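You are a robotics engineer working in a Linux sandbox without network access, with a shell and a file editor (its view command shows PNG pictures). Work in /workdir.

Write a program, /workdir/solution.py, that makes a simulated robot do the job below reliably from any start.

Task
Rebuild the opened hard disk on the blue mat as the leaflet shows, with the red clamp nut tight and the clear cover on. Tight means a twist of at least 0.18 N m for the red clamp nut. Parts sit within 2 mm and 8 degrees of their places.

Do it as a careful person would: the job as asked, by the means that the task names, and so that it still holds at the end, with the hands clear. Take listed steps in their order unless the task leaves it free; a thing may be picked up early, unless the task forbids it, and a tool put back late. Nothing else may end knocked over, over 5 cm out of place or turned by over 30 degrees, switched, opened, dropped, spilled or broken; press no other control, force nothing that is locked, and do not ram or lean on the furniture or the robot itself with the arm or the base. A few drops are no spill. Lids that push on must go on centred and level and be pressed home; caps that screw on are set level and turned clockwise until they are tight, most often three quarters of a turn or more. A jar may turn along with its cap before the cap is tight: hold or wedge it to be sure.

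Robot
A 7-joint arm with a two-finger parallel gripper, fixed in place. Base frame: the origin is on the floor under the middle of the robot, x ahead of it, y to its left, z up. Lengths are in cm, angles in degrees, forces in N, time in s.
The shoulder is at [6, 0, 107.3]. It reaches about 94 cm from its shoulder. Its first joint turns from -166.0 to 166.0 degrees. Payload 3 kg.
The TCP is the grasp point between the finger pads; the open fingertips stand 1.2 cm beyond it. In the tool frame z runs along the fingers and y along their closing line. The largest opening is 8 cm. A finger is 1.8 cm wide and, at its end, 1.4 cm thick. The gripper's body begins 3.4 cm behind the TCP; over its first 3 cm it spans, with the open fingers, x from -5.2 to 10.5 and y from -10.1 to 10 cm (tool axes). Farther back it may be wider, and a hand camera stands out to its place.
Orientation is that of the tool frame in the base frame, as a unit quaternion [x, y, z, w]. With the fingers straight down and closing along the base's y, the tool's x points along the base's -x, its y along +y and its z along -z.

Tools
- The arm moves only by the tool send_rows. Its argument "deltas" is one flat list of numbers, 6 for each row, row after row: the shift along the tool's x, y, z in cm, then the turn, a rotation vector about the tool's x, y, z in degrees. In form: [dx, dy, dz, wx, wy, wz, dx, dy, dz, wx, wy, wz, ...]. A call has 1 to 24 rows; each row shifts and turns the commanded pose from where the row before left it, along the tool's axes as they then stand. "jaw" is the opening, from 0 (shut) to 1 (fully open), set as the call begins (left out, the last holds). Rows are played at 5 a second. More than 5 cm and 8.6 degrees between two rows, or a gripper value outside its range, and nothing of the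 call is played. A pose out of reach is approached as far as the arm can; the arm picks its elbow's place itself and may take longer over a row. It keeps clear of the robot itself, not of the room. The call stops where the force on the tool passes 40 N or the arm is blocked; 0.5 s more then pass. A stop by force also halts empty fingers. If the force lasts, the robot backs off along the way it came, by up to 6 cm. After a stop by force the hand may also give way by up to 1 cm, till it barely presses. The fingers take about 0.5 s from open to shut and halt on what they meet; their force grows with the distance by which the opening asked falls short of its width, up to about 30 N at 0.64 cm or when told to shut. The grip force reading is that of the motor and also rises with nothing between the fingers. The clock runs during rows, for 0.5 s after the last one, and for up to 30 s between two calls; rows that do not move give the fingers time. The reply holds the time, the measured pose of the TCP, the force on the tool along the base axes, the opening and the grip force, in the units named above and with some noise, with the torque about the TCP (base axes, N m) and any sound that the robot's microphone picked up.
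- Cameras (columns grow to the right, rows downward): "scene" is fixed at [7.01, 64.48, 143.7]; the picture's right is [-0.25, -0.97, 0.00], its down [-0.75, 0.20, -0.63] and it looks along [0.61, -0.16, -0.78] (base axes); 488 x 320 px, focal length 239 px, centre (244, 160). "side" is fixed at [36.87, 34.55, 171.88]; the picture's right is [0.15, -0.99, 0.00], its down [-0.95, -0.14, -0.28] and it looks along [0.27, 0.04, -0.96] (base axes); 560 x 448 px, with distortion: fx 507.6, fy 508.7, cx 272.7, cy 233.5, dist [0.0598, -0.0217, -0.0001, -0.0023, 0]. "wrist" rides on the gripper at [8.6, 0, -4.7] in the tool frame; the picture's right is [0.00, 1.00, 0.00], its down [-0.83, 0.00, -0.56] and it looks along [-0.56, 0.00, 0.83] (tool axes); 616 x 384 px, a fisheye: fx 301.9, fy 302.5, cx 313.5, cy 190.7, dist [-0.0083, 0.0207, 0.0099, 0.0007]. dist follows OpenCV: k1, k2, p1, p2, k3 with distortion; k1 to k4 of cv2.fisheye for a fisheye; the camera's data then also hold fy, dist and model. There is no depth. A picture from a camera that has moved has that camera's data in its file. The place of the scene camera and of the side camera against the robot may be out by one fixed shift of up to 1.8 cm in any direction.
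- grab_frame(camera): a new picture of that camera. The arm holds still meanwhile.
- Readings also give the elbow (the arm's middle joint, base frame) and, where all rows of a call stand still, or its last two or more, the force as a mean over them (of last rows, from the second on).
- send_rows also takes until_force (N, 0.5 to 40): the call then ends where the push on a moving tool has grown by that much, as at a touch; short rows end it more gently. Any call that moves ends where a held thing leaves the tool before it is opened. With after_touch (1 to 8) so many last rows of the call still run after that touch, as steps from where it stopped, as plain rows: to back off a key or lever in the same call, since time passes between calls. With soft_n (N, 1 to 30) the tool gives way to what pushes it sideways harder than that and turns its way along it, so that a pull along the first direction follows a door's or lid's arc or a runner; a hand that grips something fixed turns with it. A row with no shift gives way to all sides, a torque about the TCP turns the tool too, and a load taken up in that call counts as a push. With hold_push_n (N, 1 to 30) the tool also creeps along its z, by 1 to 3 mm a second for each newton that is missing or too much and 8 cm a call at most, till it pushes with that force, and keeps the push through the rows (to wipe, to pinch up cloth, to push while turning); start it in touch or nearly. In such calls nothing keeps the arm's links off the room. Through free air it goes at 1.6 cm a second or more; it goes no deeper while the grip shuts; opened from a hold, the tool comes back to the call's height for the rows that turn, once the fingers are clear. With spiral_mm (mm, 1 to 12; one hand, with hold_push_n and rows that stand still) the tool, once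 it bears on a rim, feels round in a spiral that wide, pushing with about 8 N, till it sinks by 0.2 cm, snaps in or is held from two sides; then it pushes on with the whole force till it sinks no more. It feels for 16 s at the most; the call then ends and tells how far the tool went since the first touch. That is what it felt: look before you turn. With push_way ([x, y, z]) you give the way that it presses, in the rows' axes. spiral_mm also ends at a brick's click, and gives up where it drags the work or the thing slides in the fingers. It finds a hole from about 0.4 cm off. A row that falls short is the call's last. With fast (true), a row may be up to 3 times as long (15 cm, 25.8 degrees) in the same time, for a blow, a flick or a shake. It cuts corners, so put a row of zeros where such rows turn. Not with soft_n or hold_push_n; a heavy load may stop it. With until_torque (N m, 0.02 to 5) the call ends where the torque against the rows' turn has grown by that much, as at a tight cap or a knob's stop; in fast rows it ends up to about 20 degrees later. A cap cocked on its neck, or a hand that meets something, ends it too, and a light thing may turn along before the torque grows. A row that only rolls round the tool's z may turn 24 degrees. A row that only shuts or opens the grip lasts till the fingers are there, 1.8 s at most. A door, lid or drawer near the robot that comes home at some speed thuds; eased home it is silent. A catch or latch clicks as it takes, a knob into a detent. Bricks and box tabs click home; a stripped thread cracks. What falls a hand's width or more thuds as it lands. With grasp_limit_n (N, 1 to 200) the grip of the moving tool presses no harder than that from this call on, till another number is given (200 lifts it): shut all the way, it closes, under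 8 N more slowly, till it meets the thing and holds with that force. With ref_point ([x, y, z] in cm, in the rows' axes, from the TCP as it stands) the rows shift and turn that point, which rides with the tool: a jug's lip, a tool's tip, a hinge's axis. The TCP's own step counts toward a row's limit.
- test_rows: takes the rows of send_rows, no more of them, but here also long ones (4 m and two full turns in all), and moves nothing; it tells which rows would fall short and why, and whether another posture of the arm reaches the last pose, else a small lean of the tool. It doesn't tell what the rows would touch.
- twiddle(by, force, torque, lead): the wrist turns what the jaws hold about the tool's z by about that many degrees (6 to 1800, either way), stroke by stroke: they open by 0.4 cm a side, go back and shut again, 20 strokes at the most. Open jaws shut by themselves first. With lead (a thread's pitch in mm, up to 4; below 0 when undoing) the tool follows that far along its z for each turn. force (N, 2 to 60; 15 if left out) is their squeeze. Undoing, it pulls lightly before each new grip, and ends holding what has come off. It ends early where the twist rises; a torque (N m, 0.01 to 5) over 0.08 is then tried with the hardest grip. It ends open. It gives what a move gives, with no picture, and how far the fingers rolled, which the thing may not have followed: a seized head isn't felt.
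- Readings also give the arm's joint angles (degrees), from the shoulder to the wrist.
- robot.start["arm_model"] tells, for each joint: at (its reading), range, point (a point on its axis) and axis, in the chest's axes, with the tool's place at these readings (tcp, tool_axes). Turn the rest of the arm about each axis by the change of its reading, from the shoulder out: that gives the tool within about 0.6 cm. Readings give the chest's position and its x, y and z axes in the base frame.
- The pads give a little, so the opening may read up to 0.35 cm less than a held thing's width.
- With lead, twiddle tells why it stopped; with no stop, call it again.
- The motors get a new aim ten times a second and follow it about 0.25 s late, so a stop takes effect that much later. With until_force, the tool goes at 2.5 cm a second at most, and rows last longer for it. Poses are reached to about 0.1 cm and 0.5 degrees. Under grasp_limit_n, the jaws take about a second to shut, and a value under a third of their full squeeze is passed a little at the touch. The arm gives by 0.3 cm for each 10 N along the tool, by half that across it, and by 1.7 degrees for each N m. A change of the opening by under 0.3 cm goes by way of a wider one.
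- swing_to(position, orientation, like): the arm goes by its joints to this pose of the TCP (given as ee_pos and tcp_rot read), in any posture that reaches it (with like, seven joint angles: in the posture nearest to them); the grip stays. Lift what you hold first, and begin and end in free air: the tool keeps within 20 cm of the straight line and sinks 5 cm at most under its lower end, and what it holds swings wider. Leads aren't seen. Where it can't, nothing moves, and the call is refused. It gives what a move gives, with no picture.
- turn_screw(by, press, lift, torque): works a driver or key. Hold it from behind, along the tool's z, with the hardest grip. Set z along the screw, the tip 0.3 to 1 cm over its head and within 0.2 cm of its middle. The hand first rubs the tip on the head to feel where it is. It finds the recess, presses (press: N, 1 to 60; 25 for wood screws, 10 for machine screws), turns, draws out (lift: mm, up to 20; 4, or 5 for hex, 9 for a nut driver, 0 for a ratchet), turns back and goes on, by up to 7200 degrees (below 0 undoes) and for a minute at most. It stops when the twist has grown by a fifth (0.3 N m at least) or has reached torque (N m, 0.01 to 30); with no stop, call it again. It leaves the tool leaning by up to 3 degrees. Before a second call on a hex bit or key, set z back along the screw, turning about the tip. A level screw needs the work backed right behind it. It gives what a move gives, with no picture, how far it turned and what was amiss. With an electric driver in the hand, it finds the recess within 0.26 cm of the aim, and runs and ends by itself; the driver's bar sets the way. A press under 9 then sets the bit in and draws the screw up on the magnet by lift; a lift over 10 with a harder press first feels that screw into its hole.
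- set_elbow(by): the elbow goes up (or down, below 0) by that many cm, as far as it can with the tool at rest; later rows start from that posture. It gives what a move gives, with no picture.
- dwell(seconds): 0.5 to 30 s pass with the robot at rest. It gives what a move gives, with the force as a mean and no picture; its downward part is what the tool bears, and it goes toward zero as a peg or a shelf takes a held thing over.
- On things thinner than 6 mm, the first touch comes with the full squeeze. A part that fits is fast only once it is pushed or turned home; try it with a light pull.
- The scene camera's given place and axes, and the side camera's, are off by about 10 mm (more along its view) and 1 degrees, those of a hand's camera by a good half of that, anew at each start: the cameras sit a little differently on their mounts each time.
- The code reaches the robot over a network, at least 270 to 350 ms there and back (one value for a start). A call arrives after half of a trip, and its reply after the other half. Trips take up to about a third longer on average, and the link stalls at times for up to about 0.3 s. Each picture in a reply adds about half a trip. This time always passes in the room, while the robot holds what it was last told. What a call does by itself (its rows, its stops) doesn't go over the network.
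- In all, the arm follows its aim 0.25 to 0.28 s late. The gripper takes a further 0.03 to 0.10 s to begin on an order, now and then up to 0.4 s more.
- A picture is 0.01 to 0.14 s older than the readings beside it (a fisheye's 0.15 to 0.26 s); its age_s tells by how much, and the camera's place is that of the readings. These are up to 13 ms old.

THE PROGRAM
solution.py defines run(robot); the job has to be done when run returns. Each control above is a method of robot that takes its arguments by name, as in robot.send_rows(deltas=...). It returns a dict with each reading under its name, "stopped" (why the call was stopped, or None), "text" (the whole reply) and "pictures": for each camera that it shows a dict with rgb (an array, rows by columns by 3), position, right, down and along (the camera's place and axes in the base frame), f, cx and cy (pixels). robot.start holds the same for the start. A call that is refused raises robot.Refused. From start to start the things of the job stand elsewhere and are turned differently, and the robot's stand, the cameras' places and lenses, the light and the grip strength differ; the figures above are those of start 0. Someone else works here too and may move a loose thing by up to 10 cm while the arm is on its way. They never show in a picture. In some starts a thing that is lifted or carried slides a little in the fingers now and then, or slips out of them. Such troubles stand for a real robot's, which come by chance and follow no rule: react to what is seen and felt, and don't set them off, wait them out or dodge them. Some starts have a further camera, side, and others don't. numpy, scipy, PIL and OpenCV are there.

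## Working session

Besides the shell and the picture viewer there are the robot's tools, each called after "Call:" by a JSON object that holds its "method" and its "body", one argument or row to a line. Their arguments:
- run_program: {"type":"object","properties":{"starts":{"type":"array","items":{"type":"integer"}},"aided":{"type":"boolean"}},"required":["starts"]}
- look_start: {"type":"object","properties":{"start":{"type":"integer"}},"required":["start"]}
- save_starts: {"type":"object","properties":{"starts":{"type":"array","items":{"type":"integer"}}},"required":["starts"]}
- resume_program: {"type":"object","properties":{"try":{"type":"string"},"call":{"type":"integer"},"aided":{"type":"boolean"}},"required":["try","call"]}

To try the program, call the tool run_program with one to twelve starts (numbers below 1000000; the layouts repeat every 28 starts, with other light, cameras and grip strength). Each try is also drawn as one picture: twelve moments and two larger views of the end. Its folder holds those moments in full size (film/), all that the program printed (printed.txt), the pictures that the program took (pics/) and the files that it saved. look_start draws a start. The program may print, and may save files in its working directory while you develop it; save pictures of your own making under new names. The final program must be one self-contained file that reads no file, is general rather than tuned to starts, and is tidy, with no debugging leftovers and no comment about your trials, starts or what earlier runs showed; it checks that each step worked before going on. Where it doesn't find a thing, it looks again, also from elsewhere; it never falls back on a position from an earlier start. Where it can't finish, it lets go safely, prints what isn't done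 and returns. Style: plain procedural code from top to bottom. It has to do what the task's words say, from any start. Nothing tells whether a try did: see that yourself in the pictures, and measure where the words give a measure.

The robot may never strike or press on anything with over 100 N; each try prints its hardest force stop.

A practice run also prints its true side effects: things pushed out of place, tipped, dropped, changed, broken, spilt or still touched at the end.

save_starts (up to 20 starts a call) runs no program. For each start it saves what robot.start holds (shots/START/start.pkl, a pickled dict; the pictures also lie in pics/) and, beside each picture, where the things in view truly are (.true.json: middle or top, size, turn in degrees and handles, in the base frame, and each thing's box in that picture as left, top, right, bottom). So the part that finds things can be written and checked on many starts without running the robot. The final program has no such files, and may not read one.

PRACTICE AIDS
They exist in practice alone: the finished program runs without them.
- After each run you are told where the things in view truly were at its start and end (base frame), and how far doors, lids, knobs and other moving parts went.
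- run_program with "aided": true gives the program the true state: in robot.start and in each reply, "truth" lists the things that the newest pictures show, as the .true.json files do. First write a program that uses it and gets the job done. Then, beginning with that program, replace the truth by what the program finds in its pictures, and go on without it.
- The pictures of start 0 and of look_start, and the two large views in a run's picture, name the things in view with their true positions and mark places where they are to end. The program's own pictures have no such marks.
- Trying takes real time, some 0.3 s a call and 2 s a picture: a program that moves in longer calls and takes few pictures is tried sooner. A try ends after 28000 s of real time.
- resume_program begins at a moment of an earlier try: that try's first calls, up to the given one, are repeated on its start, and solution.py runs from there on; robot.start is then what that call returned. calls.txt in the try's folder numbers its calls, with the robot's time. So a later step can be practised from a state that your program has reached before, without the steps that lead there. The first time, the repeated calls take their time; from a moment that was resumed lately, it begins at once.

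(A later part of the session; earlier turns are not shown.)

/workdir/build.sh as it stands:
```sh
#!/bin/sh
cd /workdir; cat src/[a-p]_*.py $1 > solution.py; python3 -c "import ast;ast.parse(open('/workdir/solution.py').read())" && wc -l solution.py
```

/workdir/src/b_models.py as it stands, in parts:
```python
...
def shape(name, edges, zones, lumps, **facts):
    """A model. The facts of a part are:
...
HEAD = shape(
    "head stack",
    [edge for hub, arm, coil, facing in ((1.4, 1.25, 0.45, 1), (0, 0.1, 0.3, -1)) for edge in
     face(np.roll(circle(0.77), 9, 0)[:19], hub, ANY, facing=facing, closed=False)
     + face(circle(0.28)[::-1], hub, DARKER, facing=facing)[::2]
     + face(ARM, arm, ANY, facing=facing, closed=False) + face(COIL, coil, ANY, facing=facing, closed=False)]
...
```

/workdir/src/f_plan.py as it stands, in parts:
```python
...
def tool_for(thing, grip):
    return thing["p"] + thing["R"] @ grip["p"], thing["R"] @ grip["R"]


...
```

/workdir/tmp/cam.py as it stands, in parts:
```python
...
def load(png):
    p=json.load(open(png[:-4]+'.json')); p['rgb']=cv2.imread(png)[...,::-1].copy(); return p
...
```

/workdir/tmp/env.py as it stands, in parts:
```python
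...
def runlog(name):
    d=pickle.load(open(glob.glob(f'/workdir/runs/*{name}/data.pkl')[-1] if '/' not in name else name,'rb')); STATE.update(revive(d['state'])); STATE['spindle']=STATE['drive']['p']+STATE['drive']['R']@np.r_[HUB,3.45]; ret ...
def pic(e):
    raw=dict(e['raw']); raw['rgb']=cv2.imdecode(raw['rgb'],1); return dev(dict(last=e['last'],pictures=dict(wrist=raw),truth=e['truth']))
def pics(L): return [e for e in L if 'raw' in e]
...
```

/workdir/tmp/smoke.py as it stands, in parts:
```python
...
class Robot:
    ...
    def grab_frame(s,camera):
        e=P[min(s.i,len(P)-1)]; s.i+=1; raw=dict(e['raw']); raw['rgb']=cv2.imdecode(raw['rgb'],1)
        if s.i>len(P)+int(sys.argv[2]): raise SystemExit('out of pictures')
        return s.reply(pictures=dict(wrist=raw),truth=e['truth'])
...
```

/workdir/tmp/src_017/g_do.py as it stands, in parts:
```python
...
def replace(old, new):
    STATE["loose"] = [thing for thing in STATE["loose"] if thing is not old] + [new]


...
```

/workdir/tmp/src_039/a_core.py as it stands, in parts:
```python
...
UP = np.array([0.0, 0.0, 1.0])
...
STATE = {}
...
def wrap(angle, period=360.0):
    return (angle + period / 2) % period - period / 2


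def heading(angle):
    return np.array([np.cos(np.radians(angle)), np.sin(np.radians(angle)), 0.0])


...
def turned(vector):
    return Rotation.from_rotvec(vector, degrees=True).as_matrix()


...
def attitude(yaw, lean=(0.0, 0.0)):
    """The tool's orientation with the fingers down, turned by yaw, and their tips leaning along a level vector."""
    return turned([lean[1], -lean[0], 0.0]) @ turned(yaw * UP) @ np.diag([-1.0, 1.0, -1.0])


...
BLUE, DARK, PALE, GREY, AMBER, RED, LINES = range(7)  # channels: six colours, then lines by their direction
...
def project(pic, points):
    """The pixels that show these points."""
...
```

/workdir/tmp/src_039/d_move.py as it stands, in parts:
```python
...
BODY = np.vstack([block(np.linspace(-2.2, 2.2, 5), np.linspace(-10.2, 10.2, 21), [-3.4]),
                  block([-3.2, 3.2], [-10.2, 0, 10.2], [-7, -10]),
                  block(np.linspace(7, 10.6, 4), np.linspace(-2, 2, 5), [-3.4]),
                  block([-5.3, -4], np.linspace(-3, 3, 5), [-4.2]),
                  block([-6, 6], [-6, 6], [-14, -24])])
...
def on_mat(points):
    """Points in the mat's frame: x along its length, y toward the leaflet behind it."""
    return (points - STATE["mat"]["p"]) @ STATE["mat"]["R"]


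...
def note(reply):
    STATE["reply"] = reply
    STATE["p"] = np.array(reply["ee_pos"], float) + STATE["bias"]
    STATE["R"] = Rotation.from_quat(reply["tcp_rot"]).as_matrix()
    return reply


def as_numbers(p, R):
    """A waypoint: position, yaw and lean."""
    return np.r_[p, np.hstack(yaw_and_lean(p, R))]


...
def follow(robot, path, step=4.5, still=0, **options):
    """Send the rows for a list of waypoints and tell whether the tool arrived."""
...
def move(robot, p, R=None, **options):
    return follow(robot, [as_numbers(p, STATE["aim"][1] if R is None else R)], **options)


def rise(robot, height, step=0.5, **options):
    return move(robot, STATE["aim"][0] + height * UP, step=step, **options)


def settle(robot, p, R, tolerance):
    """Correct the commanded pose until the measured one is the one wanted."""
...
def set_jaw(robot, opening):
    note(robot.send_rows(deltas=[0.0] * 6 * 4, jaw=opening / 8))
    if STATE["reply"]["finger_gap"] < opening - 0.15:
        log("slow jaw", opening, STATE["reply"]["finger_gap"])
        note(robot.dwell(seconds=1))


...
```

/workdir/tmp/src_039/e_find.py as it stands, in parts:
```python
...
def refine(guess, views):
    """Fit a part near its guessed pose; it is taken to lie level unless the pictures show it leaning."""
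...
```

View /workdir/tmp/a.png

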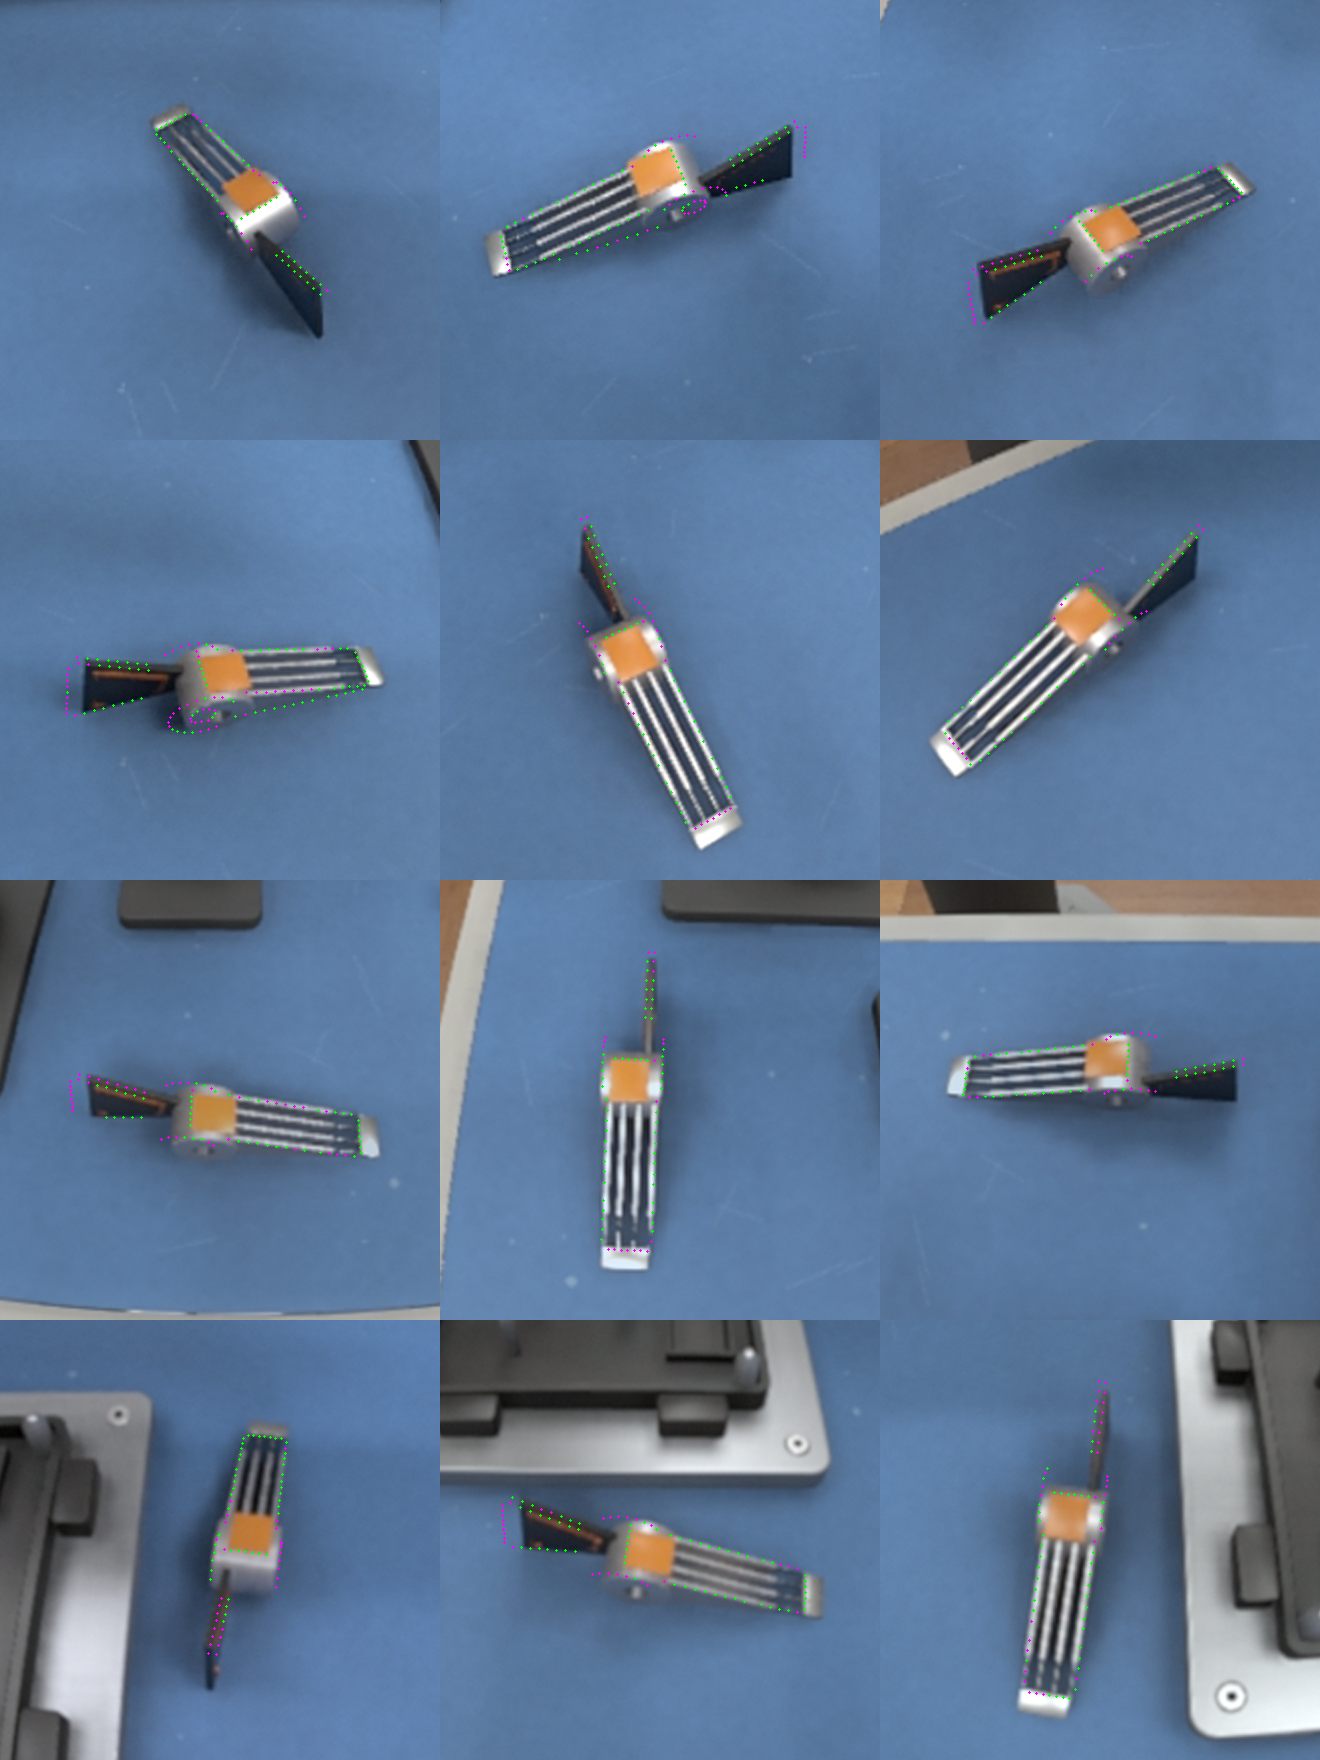

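```bash
cd /workdir && cat > tmp/t86.py <<'E'
exec(open('/workdir/tmp/t33.py').read().split("if __name__")[0])
E=HEAD['edges']; HEAD['edges']=E[~((E[:,0,0]==0)&(np.abs(E[:,0,1])==0.77)&(E[:,1,2]==1))]
for run,k in (('393',46),('394',54),('404',85),('433',79)):
    L=runlog('042_start'+run); P=pics(L); n=-1
    for e in L:
        if 'raw' in e: n+=1
        elif e['tag']=='inspected' and n==k: th=e['items'][0]
    V=[pic(P[j]) for j in (k-2,k-1,k)]
    th=refine(dict(th,p=th['p']-0.33*th['R'][:,0]),V); uv=[]
    for v in V:
        c=project(v,th['p'][None])[0]; y,x=np.nonzero(v['colours'][...,AMBER]>128); m=np.hypot(x-c[0],y-c[1])<35; uv.append([np.median(x[m]),np.median(y[m])])
    s=least_squares(lambda x:np.concatenate([project(v,(th['p']+th['R']@x)[None])[0]-u for v,u in zip(V,uv)]),[0,-0.9,0.7])
    print(run,'%.2f'%th['support'],on_mat(th['p'])[2],th['R'][2],s.x,s.fun)
for run in ('405','433'):
    L=runlog('042_start'+run); P=pics(L)
    for e in L:
        if e.get('tag')=='planned' and e['items'][0]['cost']<0:
            pl=e['items'][0]; g=pl['grip']
            for w in ('pick','place'):
                p,R=tool_for(pl[w]['pose'],g); p=p+pl[w]['left']*UP; b=p+BODY@R.T; print(run,w,p,'x',R[:,0],'z',R[:,2],'low',on_mat(b)[:,2].min(),BODY[b[:,2].argmin()],g['shallow'],'mat z',STATE['mat']['p'][2])
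    for k in range(22,31): l=P[k]['last']; print('  ',k,l['ee_pos'],l['joint angles'],l['elbow'])
E
python3 tmp/t86.py; ls runs/042_start433/film runs/042_start405/film; sed -n 56,66p runs/042_start405/calls.txt; sed -n 82,88p runs/042_start433/calls.txt
```

```text
393 0.73 0.7228121833240664 [ 0.18 -0.98  0.  ] [-0.17 -0.85  0.76] [-0.35 -0.52 -0.88 -0.01 -1.29  0.67]
394 0.84 0.7547788206357069 [ 0.16 -0.99 -0.  ] [-0.05 -0.81  0.77] [-0.11  0.07  0.42  0.4   0.18 -0.44]
404 0.86 0.753111191255968 [ 0.15 -0.99  0.02] [-0.1  -0.84  0.76] [-0.53 -0.17 -0.52 -0.12 -0.64  0.41]
433 0.59 0.9368605775375585 [ 0. -1. -0.] [-0.25 -0.62  0.75] [-0.45  0.02  0.24  0.2  -0.26 -0.25]
405 pick [38.49 41.65 76.96] x [-0.82 -0.38 -0.42] z [ 0.38  0.18 -0.91] low 0.4723864289938433 [10.6 -2.  -3.4] True mat z 75.09317174640559
405 place [75.46 37.   80.32] x [ 0.15 -0.05  0.99] z [ 0.93 -0.34 -0.16] low 0.6520846887444094 [-5.3 -3.  -4.2] True mat z 75.09317174640559
   22 [41.05, 40.06, 83.29] [77.3, 23.6, -26.7, 130.3, 20.8, 29.9, 79.3] [13.78, 18.16, 133.28]
   23 [38.41, 41.43, 79.1] [85.7, 32.0, -29.7, 142.1, -1.9, -10.8, 39.7] [11.78, 22.51, 130.54]
   24 [38.44, 41.35, 76.69] [84.0, 36.2, -27.6, 140.6, -1.3, -13.1, 40.5] [12.1, 24.02, 128.55]
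   25 [75.79, 36.7, 81.68] [75.9, 82.3, -59.9, 80.4, -52.7, 27.6, -44.2] [20.78, 29.27, 107.41]
   26 [74.13, 37.17, 86.82] [24.7, 56.6, 6.4, 61.1, -5.7, 62.5, -134.1] [33.65, 13.68, 117.79]
   27 [75.38, 38.67, 86.85] [32.1, 57.5, -4.9, 60.5, 4.6, 57.2, -77.6] [32.88, 16.07, 117.56]
   28 [77.4, 37.64, 87.33] [36.0, 57.5, -13.3, 62.3, 14.0, 51.5, -23.1] [32.2, 16.74, 117.44]
   29 [76.04, 35.84, 91.07] [34.6, 50.6, -12.2, 68.2, 14.9, 54.9, -25.2] [31.28, 15.55, 121.15]
   30 [75.38, 36.75, 90.85] [50.4, 56.9, -34.4, 64.9, 23.3, 60.1, 80.2] [28.72, 20.0, 119.08]
433 pick [38.45 41.6  76.95] x [-0.82 -0.38 -0.42] z [ 0.38  0.18 -0.91] low 0.43263868530736715 [10.6 -2.  -3.4] True mat z 75.11892177219205
433 place [75.46 37.   80.35] x [ 0.15 -0.05  0.99] z [ 0.93 -0.34 -0.16] low 0.6520846987239679 [-5.3 -3.  -4.2] True mat z 75.11892177219205
433 pick [38.52 41.86 76.95] x [-0.9  -0.11 -0.42] z [ 0.42  0.05 -0.91] low 0.43263871393494924 [10.6  2.  -3.4] True mat z 75.11892177219205
433 place [75.44 36.97 80.35] x [ 0.14 -0.06  0.99] z [ 0.91 -0.38 -0.16] low 0.654389189081698 [-5.3  3.  -4.2] True mat z 75.11892177219205
   22 [41.15, 40.11, 83.29] [52.2, 21.1, -3.2, 130.5, 2.5, 28.6, 91.8] [17.91, 14.93, 133.75]
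   23 [38.43, 41.45, 78.96] [87.4, 33.9, -38.8, 138.6, -42.3, -10.9, 75.7] [11.93, 22.85, 129.92]
   24 [41.66, 43.23, 83.19] [34.9, 25.2, 14.9, 124.7, -12.6, 31.4, 29.5] [21.54, 13.51, 132.63]
   25 [41.14, 40.29, 83.32] [47.5, 21.1, 1.3, 130.4, -1.2, 28.4, 94.9] [18.64, 14.2, 133.9]
   26 [37.97, 44.54, 83.23] [21.5, 27.1, 31.5, 126.3, -26.6, 33.0, -47.1] [23.55, 11.78, 132.61]
   27 [38.47, 42.01, 78.89] [75.1, 29.3, -25.3, 132.6, -62.1, 6.8, 108.4] [15.07, 20.27, 131.0]
   28 [38.45, 41.83, 76.73] [89.1, 37.1, -37.4, 134.6, -42.9, -2.0, 96.5] [11.36, 24.44, 128.46]
   29 [75.69, 36.7, 81.63] [63.3, 69.5, -37.7, 77.2, -76.8, 43.9, -39.0] [24.85, 25.78, 112.4]
   30 [74.39, 37.59, 86.69] [20.8, 59.2, 13.9, 57.4, -12.7, 65.0, -116.6] [34.52, 13.07, 116.52]
runs/042_start405/film:
00_0s.png
01_18s.png
02_44s.png
03_91s.png
04_111s.png
05_136s.png
06_173s.png
07_208s.png
08_243s.png
09_286s.png
10_354s.png
11_445s.png

runs/042_start433/film:
00_0s.png
01_25s.png
02_48s.png
03_102s.png
04_125s.png
05_158s.png
06_188s.png
07_244s.png
08_289s.png
09_409s.png
10_507s.png
11_658s.png
56 124.0 s grab_frame
57 128.4 s send_rows
58 128.7 s grab_frame
59 130.6 s send_rows
60 131.8 s send_rows
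61 132.9 s send_rows
62 134.2 s send_rows
63 135.7 s send_rows
64 137.6 s send_rows
65 137.9 s grab_frame
66 140.0 s send_rows
82 180.4 s send_rows
83 181.5 s send_rows
84 183.0 s send_rows
85 184.9 s send_rows
86 187.7 s send_rows
87 191.6 s send_rows
88 191.9 s grab_frame
```

```bash
cd /workdir && python3 -c "
import cv2,numpy as np
ims=[cv2.imread(f) for f in ('runs/042_start405/film/05_136s.png','runs/042_start433/film/06_188s.png','runs/039_start377/film/08_619s.png','runs/042_start433/film/05_158s.png')]
print(ims[0].shape); h,w=ims[0].shape[:2]
ims=[cv2.resize(i[:int(h*.7),:int(w*.6)],None,fx=2,fy=2,interpolation=cv2.INTER_CUBIC) for i in ims]
cv2.imwrite('tmp/a.png',np.vstack([np.hstack(ims[:2]),np.hstack(ims[2:])]))"; python3 -c "
import pickle,glob
d=pickle.load(open(sorted(glob.glob('/workdir/shots/*/start.pkl'))[0],'rb')); print(d['arm_model'])"
```

```text
(400, 640, 3)
{'at': [34.12, -17.02, 0.03, 148.31, 0.01, 48.7, 34.14], 'range': [[-164.0, 164.0], [-99.0, 99.0], [-164.0, 164.0], [6.0, 174.0], [-164.0, 164.0], [-33.0, 179.0], [-209.0, 119.0]], 'point': [[6.0, 0.0, 0.0], [6.0, 0.0, 0.0], [-1.66, -5.19, 30.22], [4.87, -0.76, 32.63], [33.26, 18.49, 13.49], [33.26, 18.49, 13.49], [40.54, 23.43, 2.79]], 'axis': [[0.0, 0.0, 1.0], [-0.5609, 0.8279, 0.0], [-0.2423, -0.1642, 0.9562], [-0.5614, 0.8276, -0.0002], [0.6219, 0.4217, -0.6598], [-0.5613, 0.8276, -0.0001], [0.0002, 0.0, -1.0]], 'slides': [False, False, False, False, False, False, False], 'tcp': [40.54, 23.43, -7.21], 'tool_axes': [[-1.0, 0.0, -0.0002], [0.0, 1.0, 0.0], [0.0002, 0.0, -1.0]]}
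```

View /workdir/tmp/a.png

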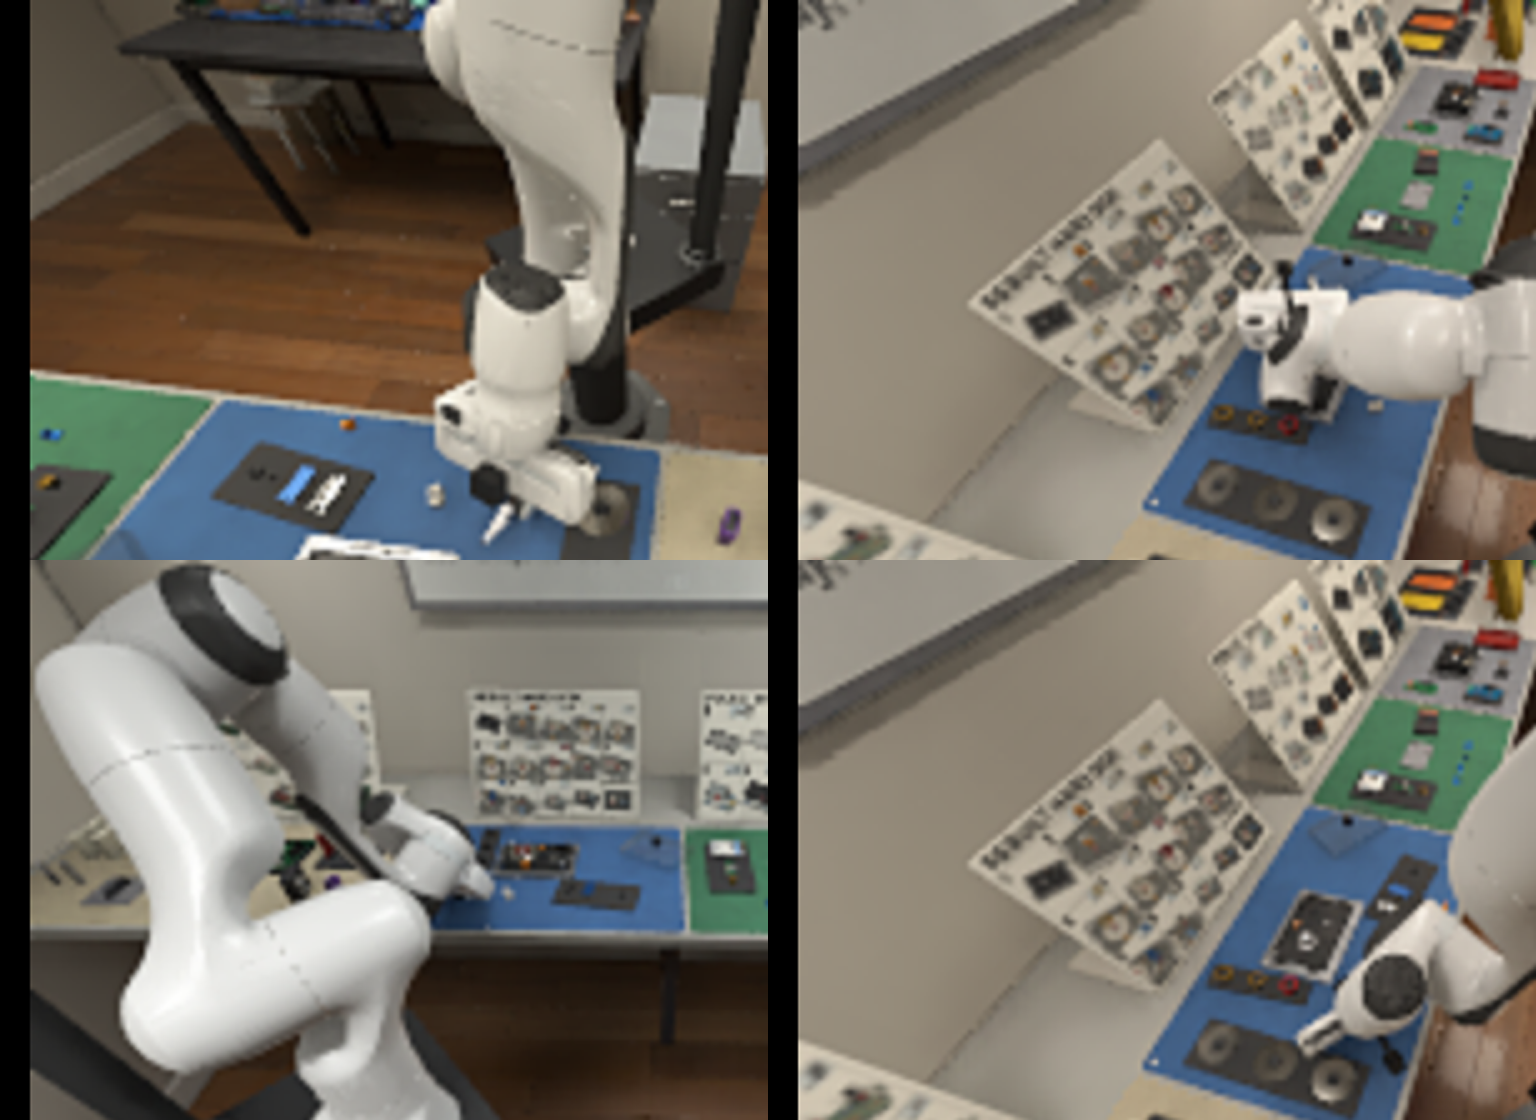

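```bash
cd /workdir && cat > src/x_roll.py <<'E'

def log(*a): pass
def run(robot):
    STATE.update({"bias": np.array([0, 0, -0.1])}); note(robot.start); STATE["aim"] = STATE["p"], STATE["R"]
    rise(robot, 14, 3); move(robot, np.array([66, 29, 90.0]), attitude(126))
    ground = 75.11
    def truth():
        ts = [t for t in robot.grab_frame(camera="wrist")["truth"] if t["name"] == "head stack"]
        return np.array(ts[0]["centre"]), ts[0]["yaw"], ts[0]["tilt"]
    c, yaw, tilt = truth(); state = 1; home = None
    VAR = [(1.0, 0.0, 70), (0.7, 0.0, 80), (1.0, 0.5, 60), (0.7, 0.5, 70), (1.0, 1.0, 50)]
    out = open("log.txt", "w")
    for k in range(60):
        h, extra, end = VAR[(k // 4) % 5]
        hub = c + 0.88 * heading(yaw); home = hub if home is None else home
        if state == 1: sense = 1 if k % 4 < 2 else -1
        else: sense = 1 if state == 0 else -1
        # roll angle about x is 90*state; +1 moves it toward -y
        back = heading(yaw + 90) * sense; hinge = np.cross(back, UP); rim = np.r_[hub[:2], ground] - 0.74 * back
        R = attitude(yaw)
        if np.linalg.norm((hub - home)[:2]) > 2.5 or abs(wrap(yaw - 126)) > 25:
            p = np.r_[hub[:2], ground + 1.7]; move(robot, p + 3 * UP, R, jaw=0.4); move(robot, p, R, step=0.5); set_jaw(robot, 0); rise(robot, 1)
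            move(robot, np.r_[home[:2], ground + 2.7], attitude(126)); rise(robot, -0.95, 0.3); set_jaw(robot, 4); rise(robot, 4, 2); c, yaw, tilt = truth(); continue
        touch = 1.48 * back + h * UP
        arc = [touch + 0.7 * back] + [turned(a * hinge) @ touch - extra * a / end * back for a in range(0, end + 1, 10)]
        arc = [rim + q + 1.2 * UP - 2.15 * back for q in arc]
        move(robot, arc[0] + 2.5 * UP, R, jaw=0.5); move(robot, arc[0], R, step=0.5, until_force=6); settle(robot, arc[0], R, 0.08)
        follow(robot, [as_numbers(p, R) for p in arc[1:]], step=0.2, until_force=6); stopped = STATE["reply"]["stopped"]
        rise(robot, 4, 1)
        c1, yaw1, tilt = truth(); new = int(round(tilt / 90))
        print((h, extra, end), state, "->", new, "OK" if new == state + sense else "FAIL", "tilt", tilt, "dyaw", wrap(yaw1 - yaw), "hub moved %.1f" % (-(c1 + 0.88 * heading(yaw1) - hub) @ back), bool(stopped), file=out, flush=True)
        c, yaw, state = c1, yaw1, new
E
./build.sh "src/x_roll.py"
```

```text
1644 solution.py
```

Call:
{"method": "resume_program", "body": {
  "try": "039_start377",
  "call": 297,
  "aided": true
}}

```text
start 377: the program ran to its end; ended at 1240 s after 390 calls; force stops 3, the hardest at 40 N; side effects: none; picture: runs/043_start377/film.png
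truly, at the start (base frame, cm): platter middle [43.7, 62.7, 77.3], turned -45.0 degrees; spacer ring middle [56.0, 58.3, 77.2], turned -41.0 degrees; platter middle [36.9, 56.0, 77.3], turned -45.0 degrees; spacer ring middle [52.2, 53.8, 77.2], turned -41.0 degrees; platter middle [30.2, 49.4, 77.3], turned -45.0 degrees; orange head ramp middle [51.2, 17.3, 75.9], turned 154.0 degrees; silver magnet yoke middle [56.0, 26.6, 77.1], turned -53.0 degrees; head stack middle [67.2, 35.0, 75.9], turned 51.0 degrees; blue magnet yoke middle [58.5, 23.2, 76.9], turned -53.0 degrees; white air filter middle [45.6, 34.8, 76.0], turned -109.0 degrees; clear service cover middle [79.8, 24.4, 77.3], turned 103.0 degrees; red clamp nut middle [48.3, 49.4, 77.4], turned -41.0 degrees; platter board middle [36.9, 56.0, 76.4], turned -45.0 degrees; purple cache battery middle [19.4, 60.5, 77.3], turned -57.0 degrees; orange boot stick middle [27.1, 69.7, 78.2], turned -45.0 degrees; black fan middle [13.8, 66.1, 78.2], turned -35.0 degrees
truly, at the end (base frame, cm): platter middle [55.8, 43.5, 77.8], turned 19.0 degrees; platter middle [55.8, 43.5, 77.3], turned -88.0 degrees; platter middle [55.8, 43.5, 76.8], turned -62.0 degrees; orange head ramp middle [53.9, 39.9, 77.0], turned -17.0 degrees; silver magnet yoke middle [60.5, 37.9, 76.8], turned -17.0 degrees; head stack middle [68.1, 29.2, 75.9], turned 148.0 degrees; blue magnet yoke middle [58.5, 23.2, 76.9], turned -53.0 degrees; white air filter middle [45.6, 34.8, 76.0], turned -109.0 degrees; clear service cover middle [76.2, 29.8, 77.3], turned 139.0 degrees; red clamp nut middle [55.8, 43.5, 78.3], turned -91.0 degrees; parts board middle [59.5, 21.9, 76.4], turned -53.0 degrees; ring board middle [52.2, 53.8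, 76.2], turned -41.0 degrees; green bridge board middle [86.5, 7.6, 77.0], turned -45.0 degrees; parts board middle [87.8, 9.1, 76.1], turned -45.0 degrees; small bare drive middle [91.4, 12.6, 77.0], turned -45.0 degrees; brass chip shield middle [82.9, 4.1, 76.9], turned -45.0 degrees
```

```bash
cd /workdir; sort runs/043_start377/log.txt
```

```text
(0.7, 0.0, 80) 0 -> 1 OK tilt 90 dyaw -33.0 hub moved 2.4 False
(0.7, 0.0, 80) 1 -> 0 OK tilt 0 dyaw 10.0 hub moved 1.9 False
(0.7, 0.0, 80) 2 -> 1 OK tilt 90 dyaw 35.0 hub moved 2.2 False
(0.7, 0.0, 80) 2 -> 2 FAIL tilt 180 dyaw 0.0 hub moved 0.0 True
(0.7, 0.0, 80) 2 -> 2 FAIL tilt 180 dyaw 0.0 hub moved 0.0 True
(0.7, 0.0, 80) 2 -> 2 FAIL tilt 180 dyaw 0.0 hub moved 0.0 True
(0.7, 0.0, 80) 2 -> 2 FAIL tilt 180 dyaw 0.0 hub moved 0.0 True
(0.7, 0.0, 80) 2 -> 2 FAIL tilt 180 dyaw 0.0 hub moved 0.0 True
(0.7, 0.0, 80) 2 -> 2 FAIL tilt 180 dyaw 0.0 hub moved 0.0 True
(0.7, 0.0, 80) 2 -> 2 FAIL tilt 180 dyaw 0.0 hub moved 0.0 True
(0.7, 0.0, 80) 2 -> 2 FAIL tilt 180 dyaw 1.0 hub moved 0.0 True
(0.7, 0.5, 70) 2 -> 2 FAIL tilt 180 dyaw 0.0 hub moved 0.0 True
(0.7, 0.5, 70) 2 -> 2 FAIL tilt 180 dyaw 0.0 hub moved 0.0 True
(0.7, 0.5, 70) 2 -> 2 FAIL tilt 180 dyaw 0.0 hub moved 0.0 True
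(0.7, 0.5, 70) 2 -> 2 FAIL tilt 180 dyaw 0.0 hub moved 0.0 True
(0.7, 0.5, 70) 2 -> 2 FAIL tilt 180 dyaw 0.0 hub moved 0.0 True
(0.7, 0.5, 70) 2 -> 2 FAIL tilt 180 dyaw 0.0 hub moved 0.0 True
(0.7, 0.5, 70) 2 -> 2 FAIL tilt 180 dyaw 0.0 hub moved 0.0 True
(0.7, 0.5, 70) 2 -> 2 FAIL tilt 180 dyaw 0.0 hub moved 0.0 True
(0.7, 0.5, 70) 2 -> 2 FAIL tilt 180 dyaw 0.0 hub moved 0.0 True
(0.7, 0.5, 70) 2 -> 2 FAIL tilt 180 dyaw 0.0 hub moved 0.0 True
(1.0, 0.0, 70) 1 -> 2 OK tilt 180 dyaw -11.0 hub moved 1.7 False
(1.0, 0.0, 70) 2 -> 2 FAIL tilt 180 dyaw 0.0 hub moved 0.0 True
(1.0, 0.0, 70) 2 -> 2 FAIL tilt 180 dyaw 0.0 hub moved 0.0 True
(1.0, 0.0, 70) 2 -> 2 FAIL tilt 180 dyaw 0.0 hub moved 0.0 True
(1.0, 0.0, 70) 2 -> 2 FAIL tilt 180 dyaw 0.0 hub moved 0.0 True
(1.0, 0.0, 70) 2 -> 2 FAIL tilt 180 dyaw 0.0 hub moved 0.0 True
(1.0, 0.0, 70) 2 -> 2 FAIL tilt 180 dyaw 0.0 hub moved 0.0 True
(1.0, 0.0, 70) 2 -> 2 FAIL tilt 180 dyaw 0.0 hub moved 0.0 True
(1.0, 0.0, 70) 2 -> 2 FAIL tilt 180 dyaw 0.0 hub moved 0.1 True
(1.0, 0.0, 70) 2 -> 2 FAIL tilt 180 dyaw 22.0 hub moved 0.7 False
(1.0, 0.0, 70) 2 -> 2 FAIL tilt 180 dyaw 23.0 hub moved 0.8 False
(1.0, 0.5, 60) 1 -> 2 OK tilt 180 dyaw -11.0 hub moved 2.3 False
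(1.0, 0.5, 60) 2 -> 2 FAIL tilt 180 dyaw 0.0 hub moved 0.0 True
(1.0, 0.5, 60) 2 -> 2 FAIL tilt 180 dyaw 0.0 hub moved 0.0 True
(1.0, 0.5, 60) 2 -> 2 FAIL tilt 180 dyaw 0.0 hub moved 0.0 True
(1.0, 0.5, 60) 2 -> 2 FAIL tilt 180 dyaw 0.0 hub moved 0.0 True
(1.0, 0.5, 60) 2 -> 2 FAIL tilt 180 dyaw 0.0 hub moved 0.0 True
(1.0, 0.5, 60) 2 -> 2 FAIL tilt 180 dyaw 0.0 hub moved 0.0 True
(1.0, 0.5, 60) 2 -> 2 FAIL tilt 180 dyaw 0.0 hub moved 0.0 True
(1.0, 0.5, 60) 2 -> 2 FAIL tilt 180 dyaw 0.0 hub moved 0.0 True
(1.0, 1.0, 50) 2 -> 2 FAIL tilt 180 dyaw 0.0 hub moved 0.0 True
(1.0, 1.0, 50) 2 -> 2 FAIL tilt 180 dyaw 0.0 hub moved 0.0 True
(1.0, 1.0, 50) 2 -> 2 FAIL tilt 180 dyaw 0.0 hub moved 0.0 True
(1.0, 1.0, 50) 2 -> 2 FAIL tilt 180 dyaw 0.0 hub moved 0.0 True
(1.0, 1.0, 50) 2 -> 2 FAIL tilt 180 dyaw 0.0 hub moved 0.0 True
(1.0, 1.0, 50) 2 -> 2 FAIL tilt 180 dyaw 0.0 hub moved 0.0 True
(1.0, 1.0, 50) 2 -> 2 FAIL tilt 180 dyaw 0.0 hub moved 0.0 True
(1.0, 1.0, 50) 2 -> 2 FAIL tilt 180 dyaw 0.0 hub moved 0.0 True
(1.0, 1.0, 50) 2 -> 2 FAIL tilt 180 dyaw 0.0 hub moved 0.0 True
(1.0, 1.0, 50) 2 -> 2 FAIL tilt 180 dyaw 0.0 hub moved 0.0 True
(1.0, 1.0, 50) 2 -> 2 FAIL tilt 180 dyaw 0.0 hub moved 0.0 True
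(1.0, 1.0, 50) 2 -> 2 FAIL tilt 180 dyaw 0.0 hub moved 0.1 True
```

```bash
cd /workdir && head -12 runs/043_start377/log.txt; python3 - <<'E'
s=open('/workdir/src/x_roll.py').read()
s=s.replace("home = None","home = np.array([40.5,42.0,0])").replace("abs(wrap(yaw - 126)) > 25","abs(wrap(yaw - 45)) > 25").replace("ground + 2.7], attitude(126)); rise(robot, -0.95, 0.3)","ground + 8], attitude(45)); rise(robot,-5.3,2); rise(robot, -0.95, 0.3)").replace("set_jaw(robot, 0); rise(robot, 1)","set_jaw(robot, 0); rise(robot, 6.3, 2)")
s=s.replace("> 2.5 or","> 1.8 or").replace("for k in range(60):\n        h, extra, end = VAR[(k // 4) % 5]","k = 0\n    for _ in range(64):\n        h, extra, end = VAR[k % len(VAR)]")
s=s.replace("if state == 1: sense = 1 if k % 4 < 2 else -1","if state == 1: sense = 1").replace("c, yaw, state = c1, yaw1, new","k += state == 2; c, yaw, state = c1, yaw1, new\n        if stopped: break")
s=s.replace("VAR = [(1.0, 0.0, 70), (0.7, 0.0, 80), (1.0, 0.5, 60), (0.7, 0.5, 70), (1.0, 1.0, 50)]","VAR = [(0.7, 0.0, 80), (0.5, 0.0, 80), (0.7, 0.5, 70), (0.5, 0.4, 80), (0.9, 0.8, 60)]")
open('/workdir/src/x_roll.py','w').write(s)
E
./build.sh "src/x_roll.py"
```

```text
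(1.0, 0.0, 70) 1 -> 2 OK tilt 180 dyaw -11.0 hub moved 1.7 False
(1.0, 0.0, 70) 2 -> 2 FAIL tilt 180 dyaw 22.0 hub moved 0.7 False
(1.0, 0.0, 70) 2 -> 2 FAIL tilt 180 dyaw 23.0 hub moved 0.8 False
(0.7, 0.0, 80) 2 -> 1 OK tilt 90 dyaw 35.0 hub moved 2.2 False
(0.7, 0.0, 80) 1 -> 0 OK tilt 0 dyaw 10.0 hub moved 1.9 False
(0.7, 0.0, 80) 0 -> 1 OK tilt 90 dyaw -33.0 hub moved 2.4 False
(1.0, 0.5, 60) 1 -> 2 OK tilt 180 dyaw -11.0 hub moved 2.3 False
(0.7, 0.5, 70) 2 -> 2 FAIL tilt 180 dyaw 0.0 hub moved 0.0 True
(0.7, 0.5, 70) 2 -> 2 FAIL tilt 180 dyaw 0.0 hub moved 0.0 True
(1.0, 1.0, 50) 2 -> 2 FAIL tilt 180 dyaw 0.0 hub moved 0.0 True
(1.0, 1.0, 50) 2 -> 2 FAIL tilt 180 dyaw 0.0 hub moved 0.0 True
(1.0, 1.0, 50) 2 -> 2 FAIL tilt 180 dyaw 0.0 hub moved 0.0 True
1646 solution.py
```

Call:
{"method": "resume_program", "body": {
  "try": "039_start377",
  "call": 297,
  "aided": true
}}

```text
start 377: the program ran to its end; ended at 828 s after 107 calls; force stops 0; side effects: none; picture: runs/044_start377/film.png
truly, at the start (base frame, cm): platter middle [43.7, 62.7, 77.3], turned -45.0 degrees; spacer ring middle [56.0, 58.3, 77.2], turned -41.0 degrees; platter middle [36.9, 56.0, 77.3], turned -45.0 degrees; spacer ring middle [52.2, 53.8, 77.2], turned -41.0 degrees; platter middle [30.2, 49.4, 77.3], turned -45.0 degrees; orange head ramp middle [51.2, 17.3, 75.9], turned 154.0 degrees; silver magnet yoke middle [56.0, 26.6, 77.1], turned -53.0 degrees; head stack middle [67.2, 35.0, 75.9], turned 51.0 degrees; blue magnet yoke middle [58.5, 23.2, 76.9], turned -53.0 degrees; white air filter middle [45.6, 34.8, 76.0], turned -109.0 degrees; clear service cover middle [79.8, 24.4, 77.3], turned 103.0 degrees; red clamp nut middle [48.3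, 49.4, 77.4], turned -41.0 degrees; platter board middle [36.9, 56.0, 76.4], turned -45.0 degrees; purple cache battery middle [19.4, 60.5, 77.3], turned -57.0 degrees; orange boot stick middle [27.1, 69.7, 78.2], turned -45.0 degrees; black fan middle [13.8, 66.1, 78.2], turned -35.0 degrees
truly, at the end (base frame, cm): platter middle [55.8, 43.5, 77.8], turned 19.0 degrees; platter middle [55.8, 43.5, 77.3], turned -88.0 degrees; platter middle [55.8, 43.5, 76.8], turned -62.0 degrees; orange head ramp middle [53.9, 39.9, 77.0], turned -17.0 degrees; silver magnet yoke middle [60.5, 37.9, 76.8], turned -17.0 degrees; head stack middle [39.9, 41.2, 75.9], turned 45.0 degrees; blue magnet yoke middle [58.5, 23.2, 76.9], turned -53.0 degrees; white air filter middle [45.9, 34.3, 76.0], turned -119.0 degrees; clear service cover middle [79.8, 24.4, 77.3], turned 103.0 degrees; red clamp nut middle [55.8, 43.5, 78.3], turned -91.0 degrees; platter board middle [36.9, 56.0, 76.4], turned -45.0 degrees; ring board middle [52.2, 53.8, 76.2], turned -41.0 degrees; parts board middle [59.5, 21.9, 76.4], turned -53.0 degrees; purple cache battery middle [19.4, 60.5, 77.3], turned -57.0 degrees; orange boot stick middle [27.1, 69.7, 78.2], turned -45.0 degrees; white dust filter middle [33.7, 73.1, 78.8], turned -45.0 degrees
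```

```bash
cd /workdir; sort runs/044_start377/log.txt
```

```text
(0.5, 0.0, 80) 1 -> 1 FAIL tilt 90 dyaw -1.0 hub moved 1.7 False
(0.5, 0.0, 80) 1 -> 1 FAIL tilt 90 dyaw 0.0 hub moved 0.0 True
(0.5, 0.0, 80) 1 -> 1 FAIL tilt 90 dyaw 0.0 hub moved 1.5 False
(0.5, 0.0, 80) 1 -> 1 FAIL tilt 90 dyaw 0.0 hub moved 1.8 False
(0.5, 0.0, 80) 1 -> 1 FAIL tilt 90 dyaw 0.0 hub moved 1.8 False
(0.7, 0.0, 80) 1 -> 2 OK tilt 180 dyaw -15.0 hub moved 2.3 False
(0.7, 0.0, 80) 2 -> 1 OK tilt 90 dyaw 34.0 hub moved 2.3 False
```

```bash
cd /workdir && python3 - <<'E'
s=open('/workdir/src/x_roll.py').read()
s=s.replace("[40.5,42.0,0]","[39.6,42.6,0]").replace("> 1.8 or","> 2.3 or").replace("> 25:","> 36:")
s=s.replace("if state == 1: sense = 1","if state == 1: sense = 1; h, extra, end = 1.0, 0.0, 70")
s=s.replace("VAR = [(0.7, 0.0, 80), (0.5, 0.0, 80), (0.7, 0.5, 70), (0.5, 0.4, 80), (0.9, 0.8, 60)]","VAR = [(0.7, 0.0, 80), (0.55, 0.0, 80), (0.85, 0.0, 80), (0.7, 0.5, 70), (0.85, 0.5, 70), (1.0, 0.5, 70), (1.0, 1.0, 60)]")
s=s.replace("if stopped: break","if stopped: c = c").replace("range(64)","range(60)")
open('/workdir/src/x_roll.py','w').write(s)
E
./build.sh "src/x_roll.py"
```

```text
1646 solution.py
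```

Call:
{"method": "resume_program", "body": {
  "try": "039_start377",
  "call": 297,
  "aided": true
}}

```text
start 377: the program ran to its end; ended at 1492 s after 470 calls; force stops 0; side effects: none; picture: runs/045_start377/film.png
truly, at the start (base frame, cm): platter middle [43.7, 62.7, 77.3], turned -45.0 degrees; spacer ring middle [56.0, 58.3, 77.2], turned -41.0 degrees; platter middle [36.9, 56.0, 77.3], turned -45.0 degrees; spacer ring middle [52.2, 53.8, 77.2], turned -41.0 degrees; platter middle [30.2, 49.4, 77.3], turned -45.0 degrees; orange head ramp middle [51.2, 17.3, 75.9], turned 154.0 degrees; silver magnet yoke middle [56.0, 26.6, 77.1], turned -53.0 degrees; head stack middle [67.2, 35.0, 75.9], turned 51.0 degrees; blue magnet yoke middle [58.5, 23.2, 76.9], turned -53.0 degrees; white air filter middle [45.6, 34.8, 76.0], turned -109.0 degrees; clear service cover middle [79.8, 24.4, 77.3], turned 103.0 degrees; red clamp nut middle [48.3, 49.4, 77.4], turned -41.0 degrees; platter board middle [36.9, 56.0, 76.4], turned -45.0 degrees; purple cache battery middle [19.4, 60.5, 77.3], turned -57.0 degrees; orange boot stick middle [27.1, 69.7, 78.2], turned -45.0 degrees; black fan middle [13.8, 66.1, 78.2], turned -35.0 degrees
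truly, at the end (base frame, cm): platter middle [55.8, 43.5, 77.8], turned 19.0 degrees; platter middle [55.8, 43.5, 77.3], turned -88.0 degrees; platter middle [55.8, 43.5, 76.8], turned -62.0 degrees; orange head ramp middle [53.9, 39.9, 77.0], turned -17.0 degrees; silver magnet yoke middle [60.5, 37.9, 76.8], turned -17.0 degrees; head stack middle [39.1, 42.0, 75.9], turned 45.0 degrees; blue magnet yoke middle [58.5, 23.2, 76.9], turned -53.0 degrees; white air filter middle [45.6, 34.8, 76.0], turned -109.0 degrees; clear service cover middle [79.8, 24.4, 77.3], turned 103.0 degrees; red clamp nut middle [55.8, 43.5, 78.3], turned -91.0 degrees; platter board middle [36.9, 56.0, 76.4], turned -45.0 degrees; ring board middle [52.2, 53.8, 76.2], turned -41.0 degrees; purple cache battery middle [19.4, 60.5, 77.3], turned -57.0 degrees; parts board middle [59.5, 21.9, 76.4], turned -53.0 degrees; orange boot stick middle [27.1, 69.7, 78.2], turned -45.0 degrees; white dust filter middle [33.7, 73.1, 78.8], turned -45.0 degrees
```

```bash
cd /workdir; sort runs/045_start377/log.txt
```

```text
(0.55, 0.0, 80) 2 -> 1 OK tilt 90 dyaw 33.0 hub moved 2.1 False
(0.55, 0.0, 80) 2 -> 2 FAIL tilt 180 dyaw 22.0 hub moved 1.5 False
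(0.55, 0.0, 80) 2 -> 2 FAIL tilt 180 dyaw 22.0 hub moved 1.7 False
(0.55, 0.0, 80) 2 -> 2 FAIL tilt 180 dyaw 26.0 hub moved 1.8 False
(0.7, 0.0, 80) 2 -> 1 OK tilt 90 dyaw 32.0 hub moved 2.3 False
(0.7, 0.0, 80) 2 -> 1 OK tilt 90 dyaw 34.0 hub moved 1.9 False
(0.7, 0.0, 80) 2 -> 1 OK tilt 90 dyaw 36.0 hub moved 2.2 False
(0.7, 0.0, 80) 2 -> 2 FAIL tilt 180 dyaw 26.0 hub moved 1.5 False
(0.7, 0.5, 70) 2 -> 1 OK tilt 90 dyaw 34.0 hub moved 2.1 False
(0.7, 0.5, 70) 2 -> 1 OK tilt 90 dyaw 34.0 hub moved 2.3 False
(0.7, 0.5, 70) 2 -> 2 FAIL tilt 180 dyaw 22.0 hub moved 2.0 False
(0.7, 0.5, 70) 2 -> 2 FAIL tilt 180 dyaw 30.0 hub moved 2.2 False
(0.85, 0.0, 80) 2 -> 1 OK tilt 90 dyaw 31.0 hub moved 2.4 False
(0.85, 0.0, 80) 2 -> 1 OK tilt 90 dyaw 33.0 hub moved 2.4 False
(0.85, 0.0, 80) 2 -> 1 OK tilt 90 dyaw 37.0 hub moved 2.4 False
(0.85, 0.0, 80) 2 -> 2 FAIL tilt 180 dyaw 23.0 hub moved 0.6 False
(0.85, 0.5, 70) 2 -> 1 OK tilt 90 dyaw 35.0 hub moved 2.1 False
(0.85, 0.5, 70) 2 -> 1 OK tilt 90 dyaw 36.0 hub moved 2.4 False
(0.85, 0.5, 70) 2 -> 1 OK tilt 90 dyaw 38.0 hub moved 3.1 False
(0.85, 0.5, 70) 2 -> 1 OK tilt 90 dyaw 39.0 hub moved 3.0 False
(1.0, 0.0, 70) 1 -> 2 OK tilt 180 dyaw -11.0 hub moved 1.6 False
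(1.0, 0.0, 70) 1 -> 2 OK tilt 180 dyaw -11.0 hub moved 1.7 False
(1.0, 0.0, 70) 1 -> 2 OK tilt 180 dyaw -11.0 hub moved 1.7 False
(1.0, 0.0, 70) 1 -> 2 OK tilt 180 dyaw -11.0 hub moved 1.8 False
(1.0, 0.0, 70) 1 -> 2 OK tilt 180 dyaw -11.0 hub moved 1.8 False
(1.0, 0.0, 70) 1 -> 2 OK tilt 180 dyaw -11.0 hub moved 1.8 False
(1.0, 0.0, 70) 1 -> 2 OK tilt 180 dyaw -11.0 hub moved 1.8 False
(1.0, 0.0, 70) 1 -> 2 OK tilt 180 dyaw -11.0 hub moved 2.0 False
(1.0, 0.0, 70) 1 -> 2 OK tilt 180 dyaw -11.0 hub moved 2.0 False
(1.0, 0.0, 70) 1 -> 2 OK tilt 180 dyaw -11.0 hub moved 2.1 False
(1.0, 0.0, 70) 1 -> 2 OK tilt 180 dyaw -11.0 hub moved 2.2 False
(1.0, 0.0, 70) 1 -> 2 OK tilt 180 dyaw -12.0 hub moved 1.5 False
(1.0, 0.0, 70) 1 -> 2 OK tilt 180 dyaw -12.0 hub moved 2.0 False
(1.0, 0.0, 70) 1 -> 2 OK tilt 180 dyaw -12.0 hub moved 2.2 False
(1.0, 0.0, 70) 1 -> 2 OK tilt 180 dyaw -12.0 hub moved 2.2 False
(1.0, 0.0, 70) 1 -> 2 OK tilt 180 dyaw -12.0 hub moved 2.3 False
(1.0, 0.0, 70) 1 -> 2 OK tilt 180 dyaw -13.0 hub moved 2.1 False
(1.0, 0.0, 70) 1 -> 2 OK tilt 180 dyaw -14.0 hub moved 2.2 False
(1.0, 0.5, 70) 2 -> 1 OK tilt 90 dyaw 22.0 hub moved 1.8 False
(1.0, 0.5, 70) 2 -> 1 OK tilt 90 dyaw 35.0 hub moved 2.1 False
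(1.0, 0.5, 70) 2 -> 1 OK tilt 90 dyaw 36.0 hub moved 2.2 False
(1.0, 1.0, 60) 2 -> 1 OK tilt 90 dyaw 35.0 hub moved 2.2 False
(1.0, 1.0, 60) 2 -> 1 OK tilt 90 dyaw 37.0 hub moved 2.6 False
(1.0, 1.0, 60) 2 -> 2 FAIL tilt 180 dyaw 20.0 hub moved 0.7 False
```

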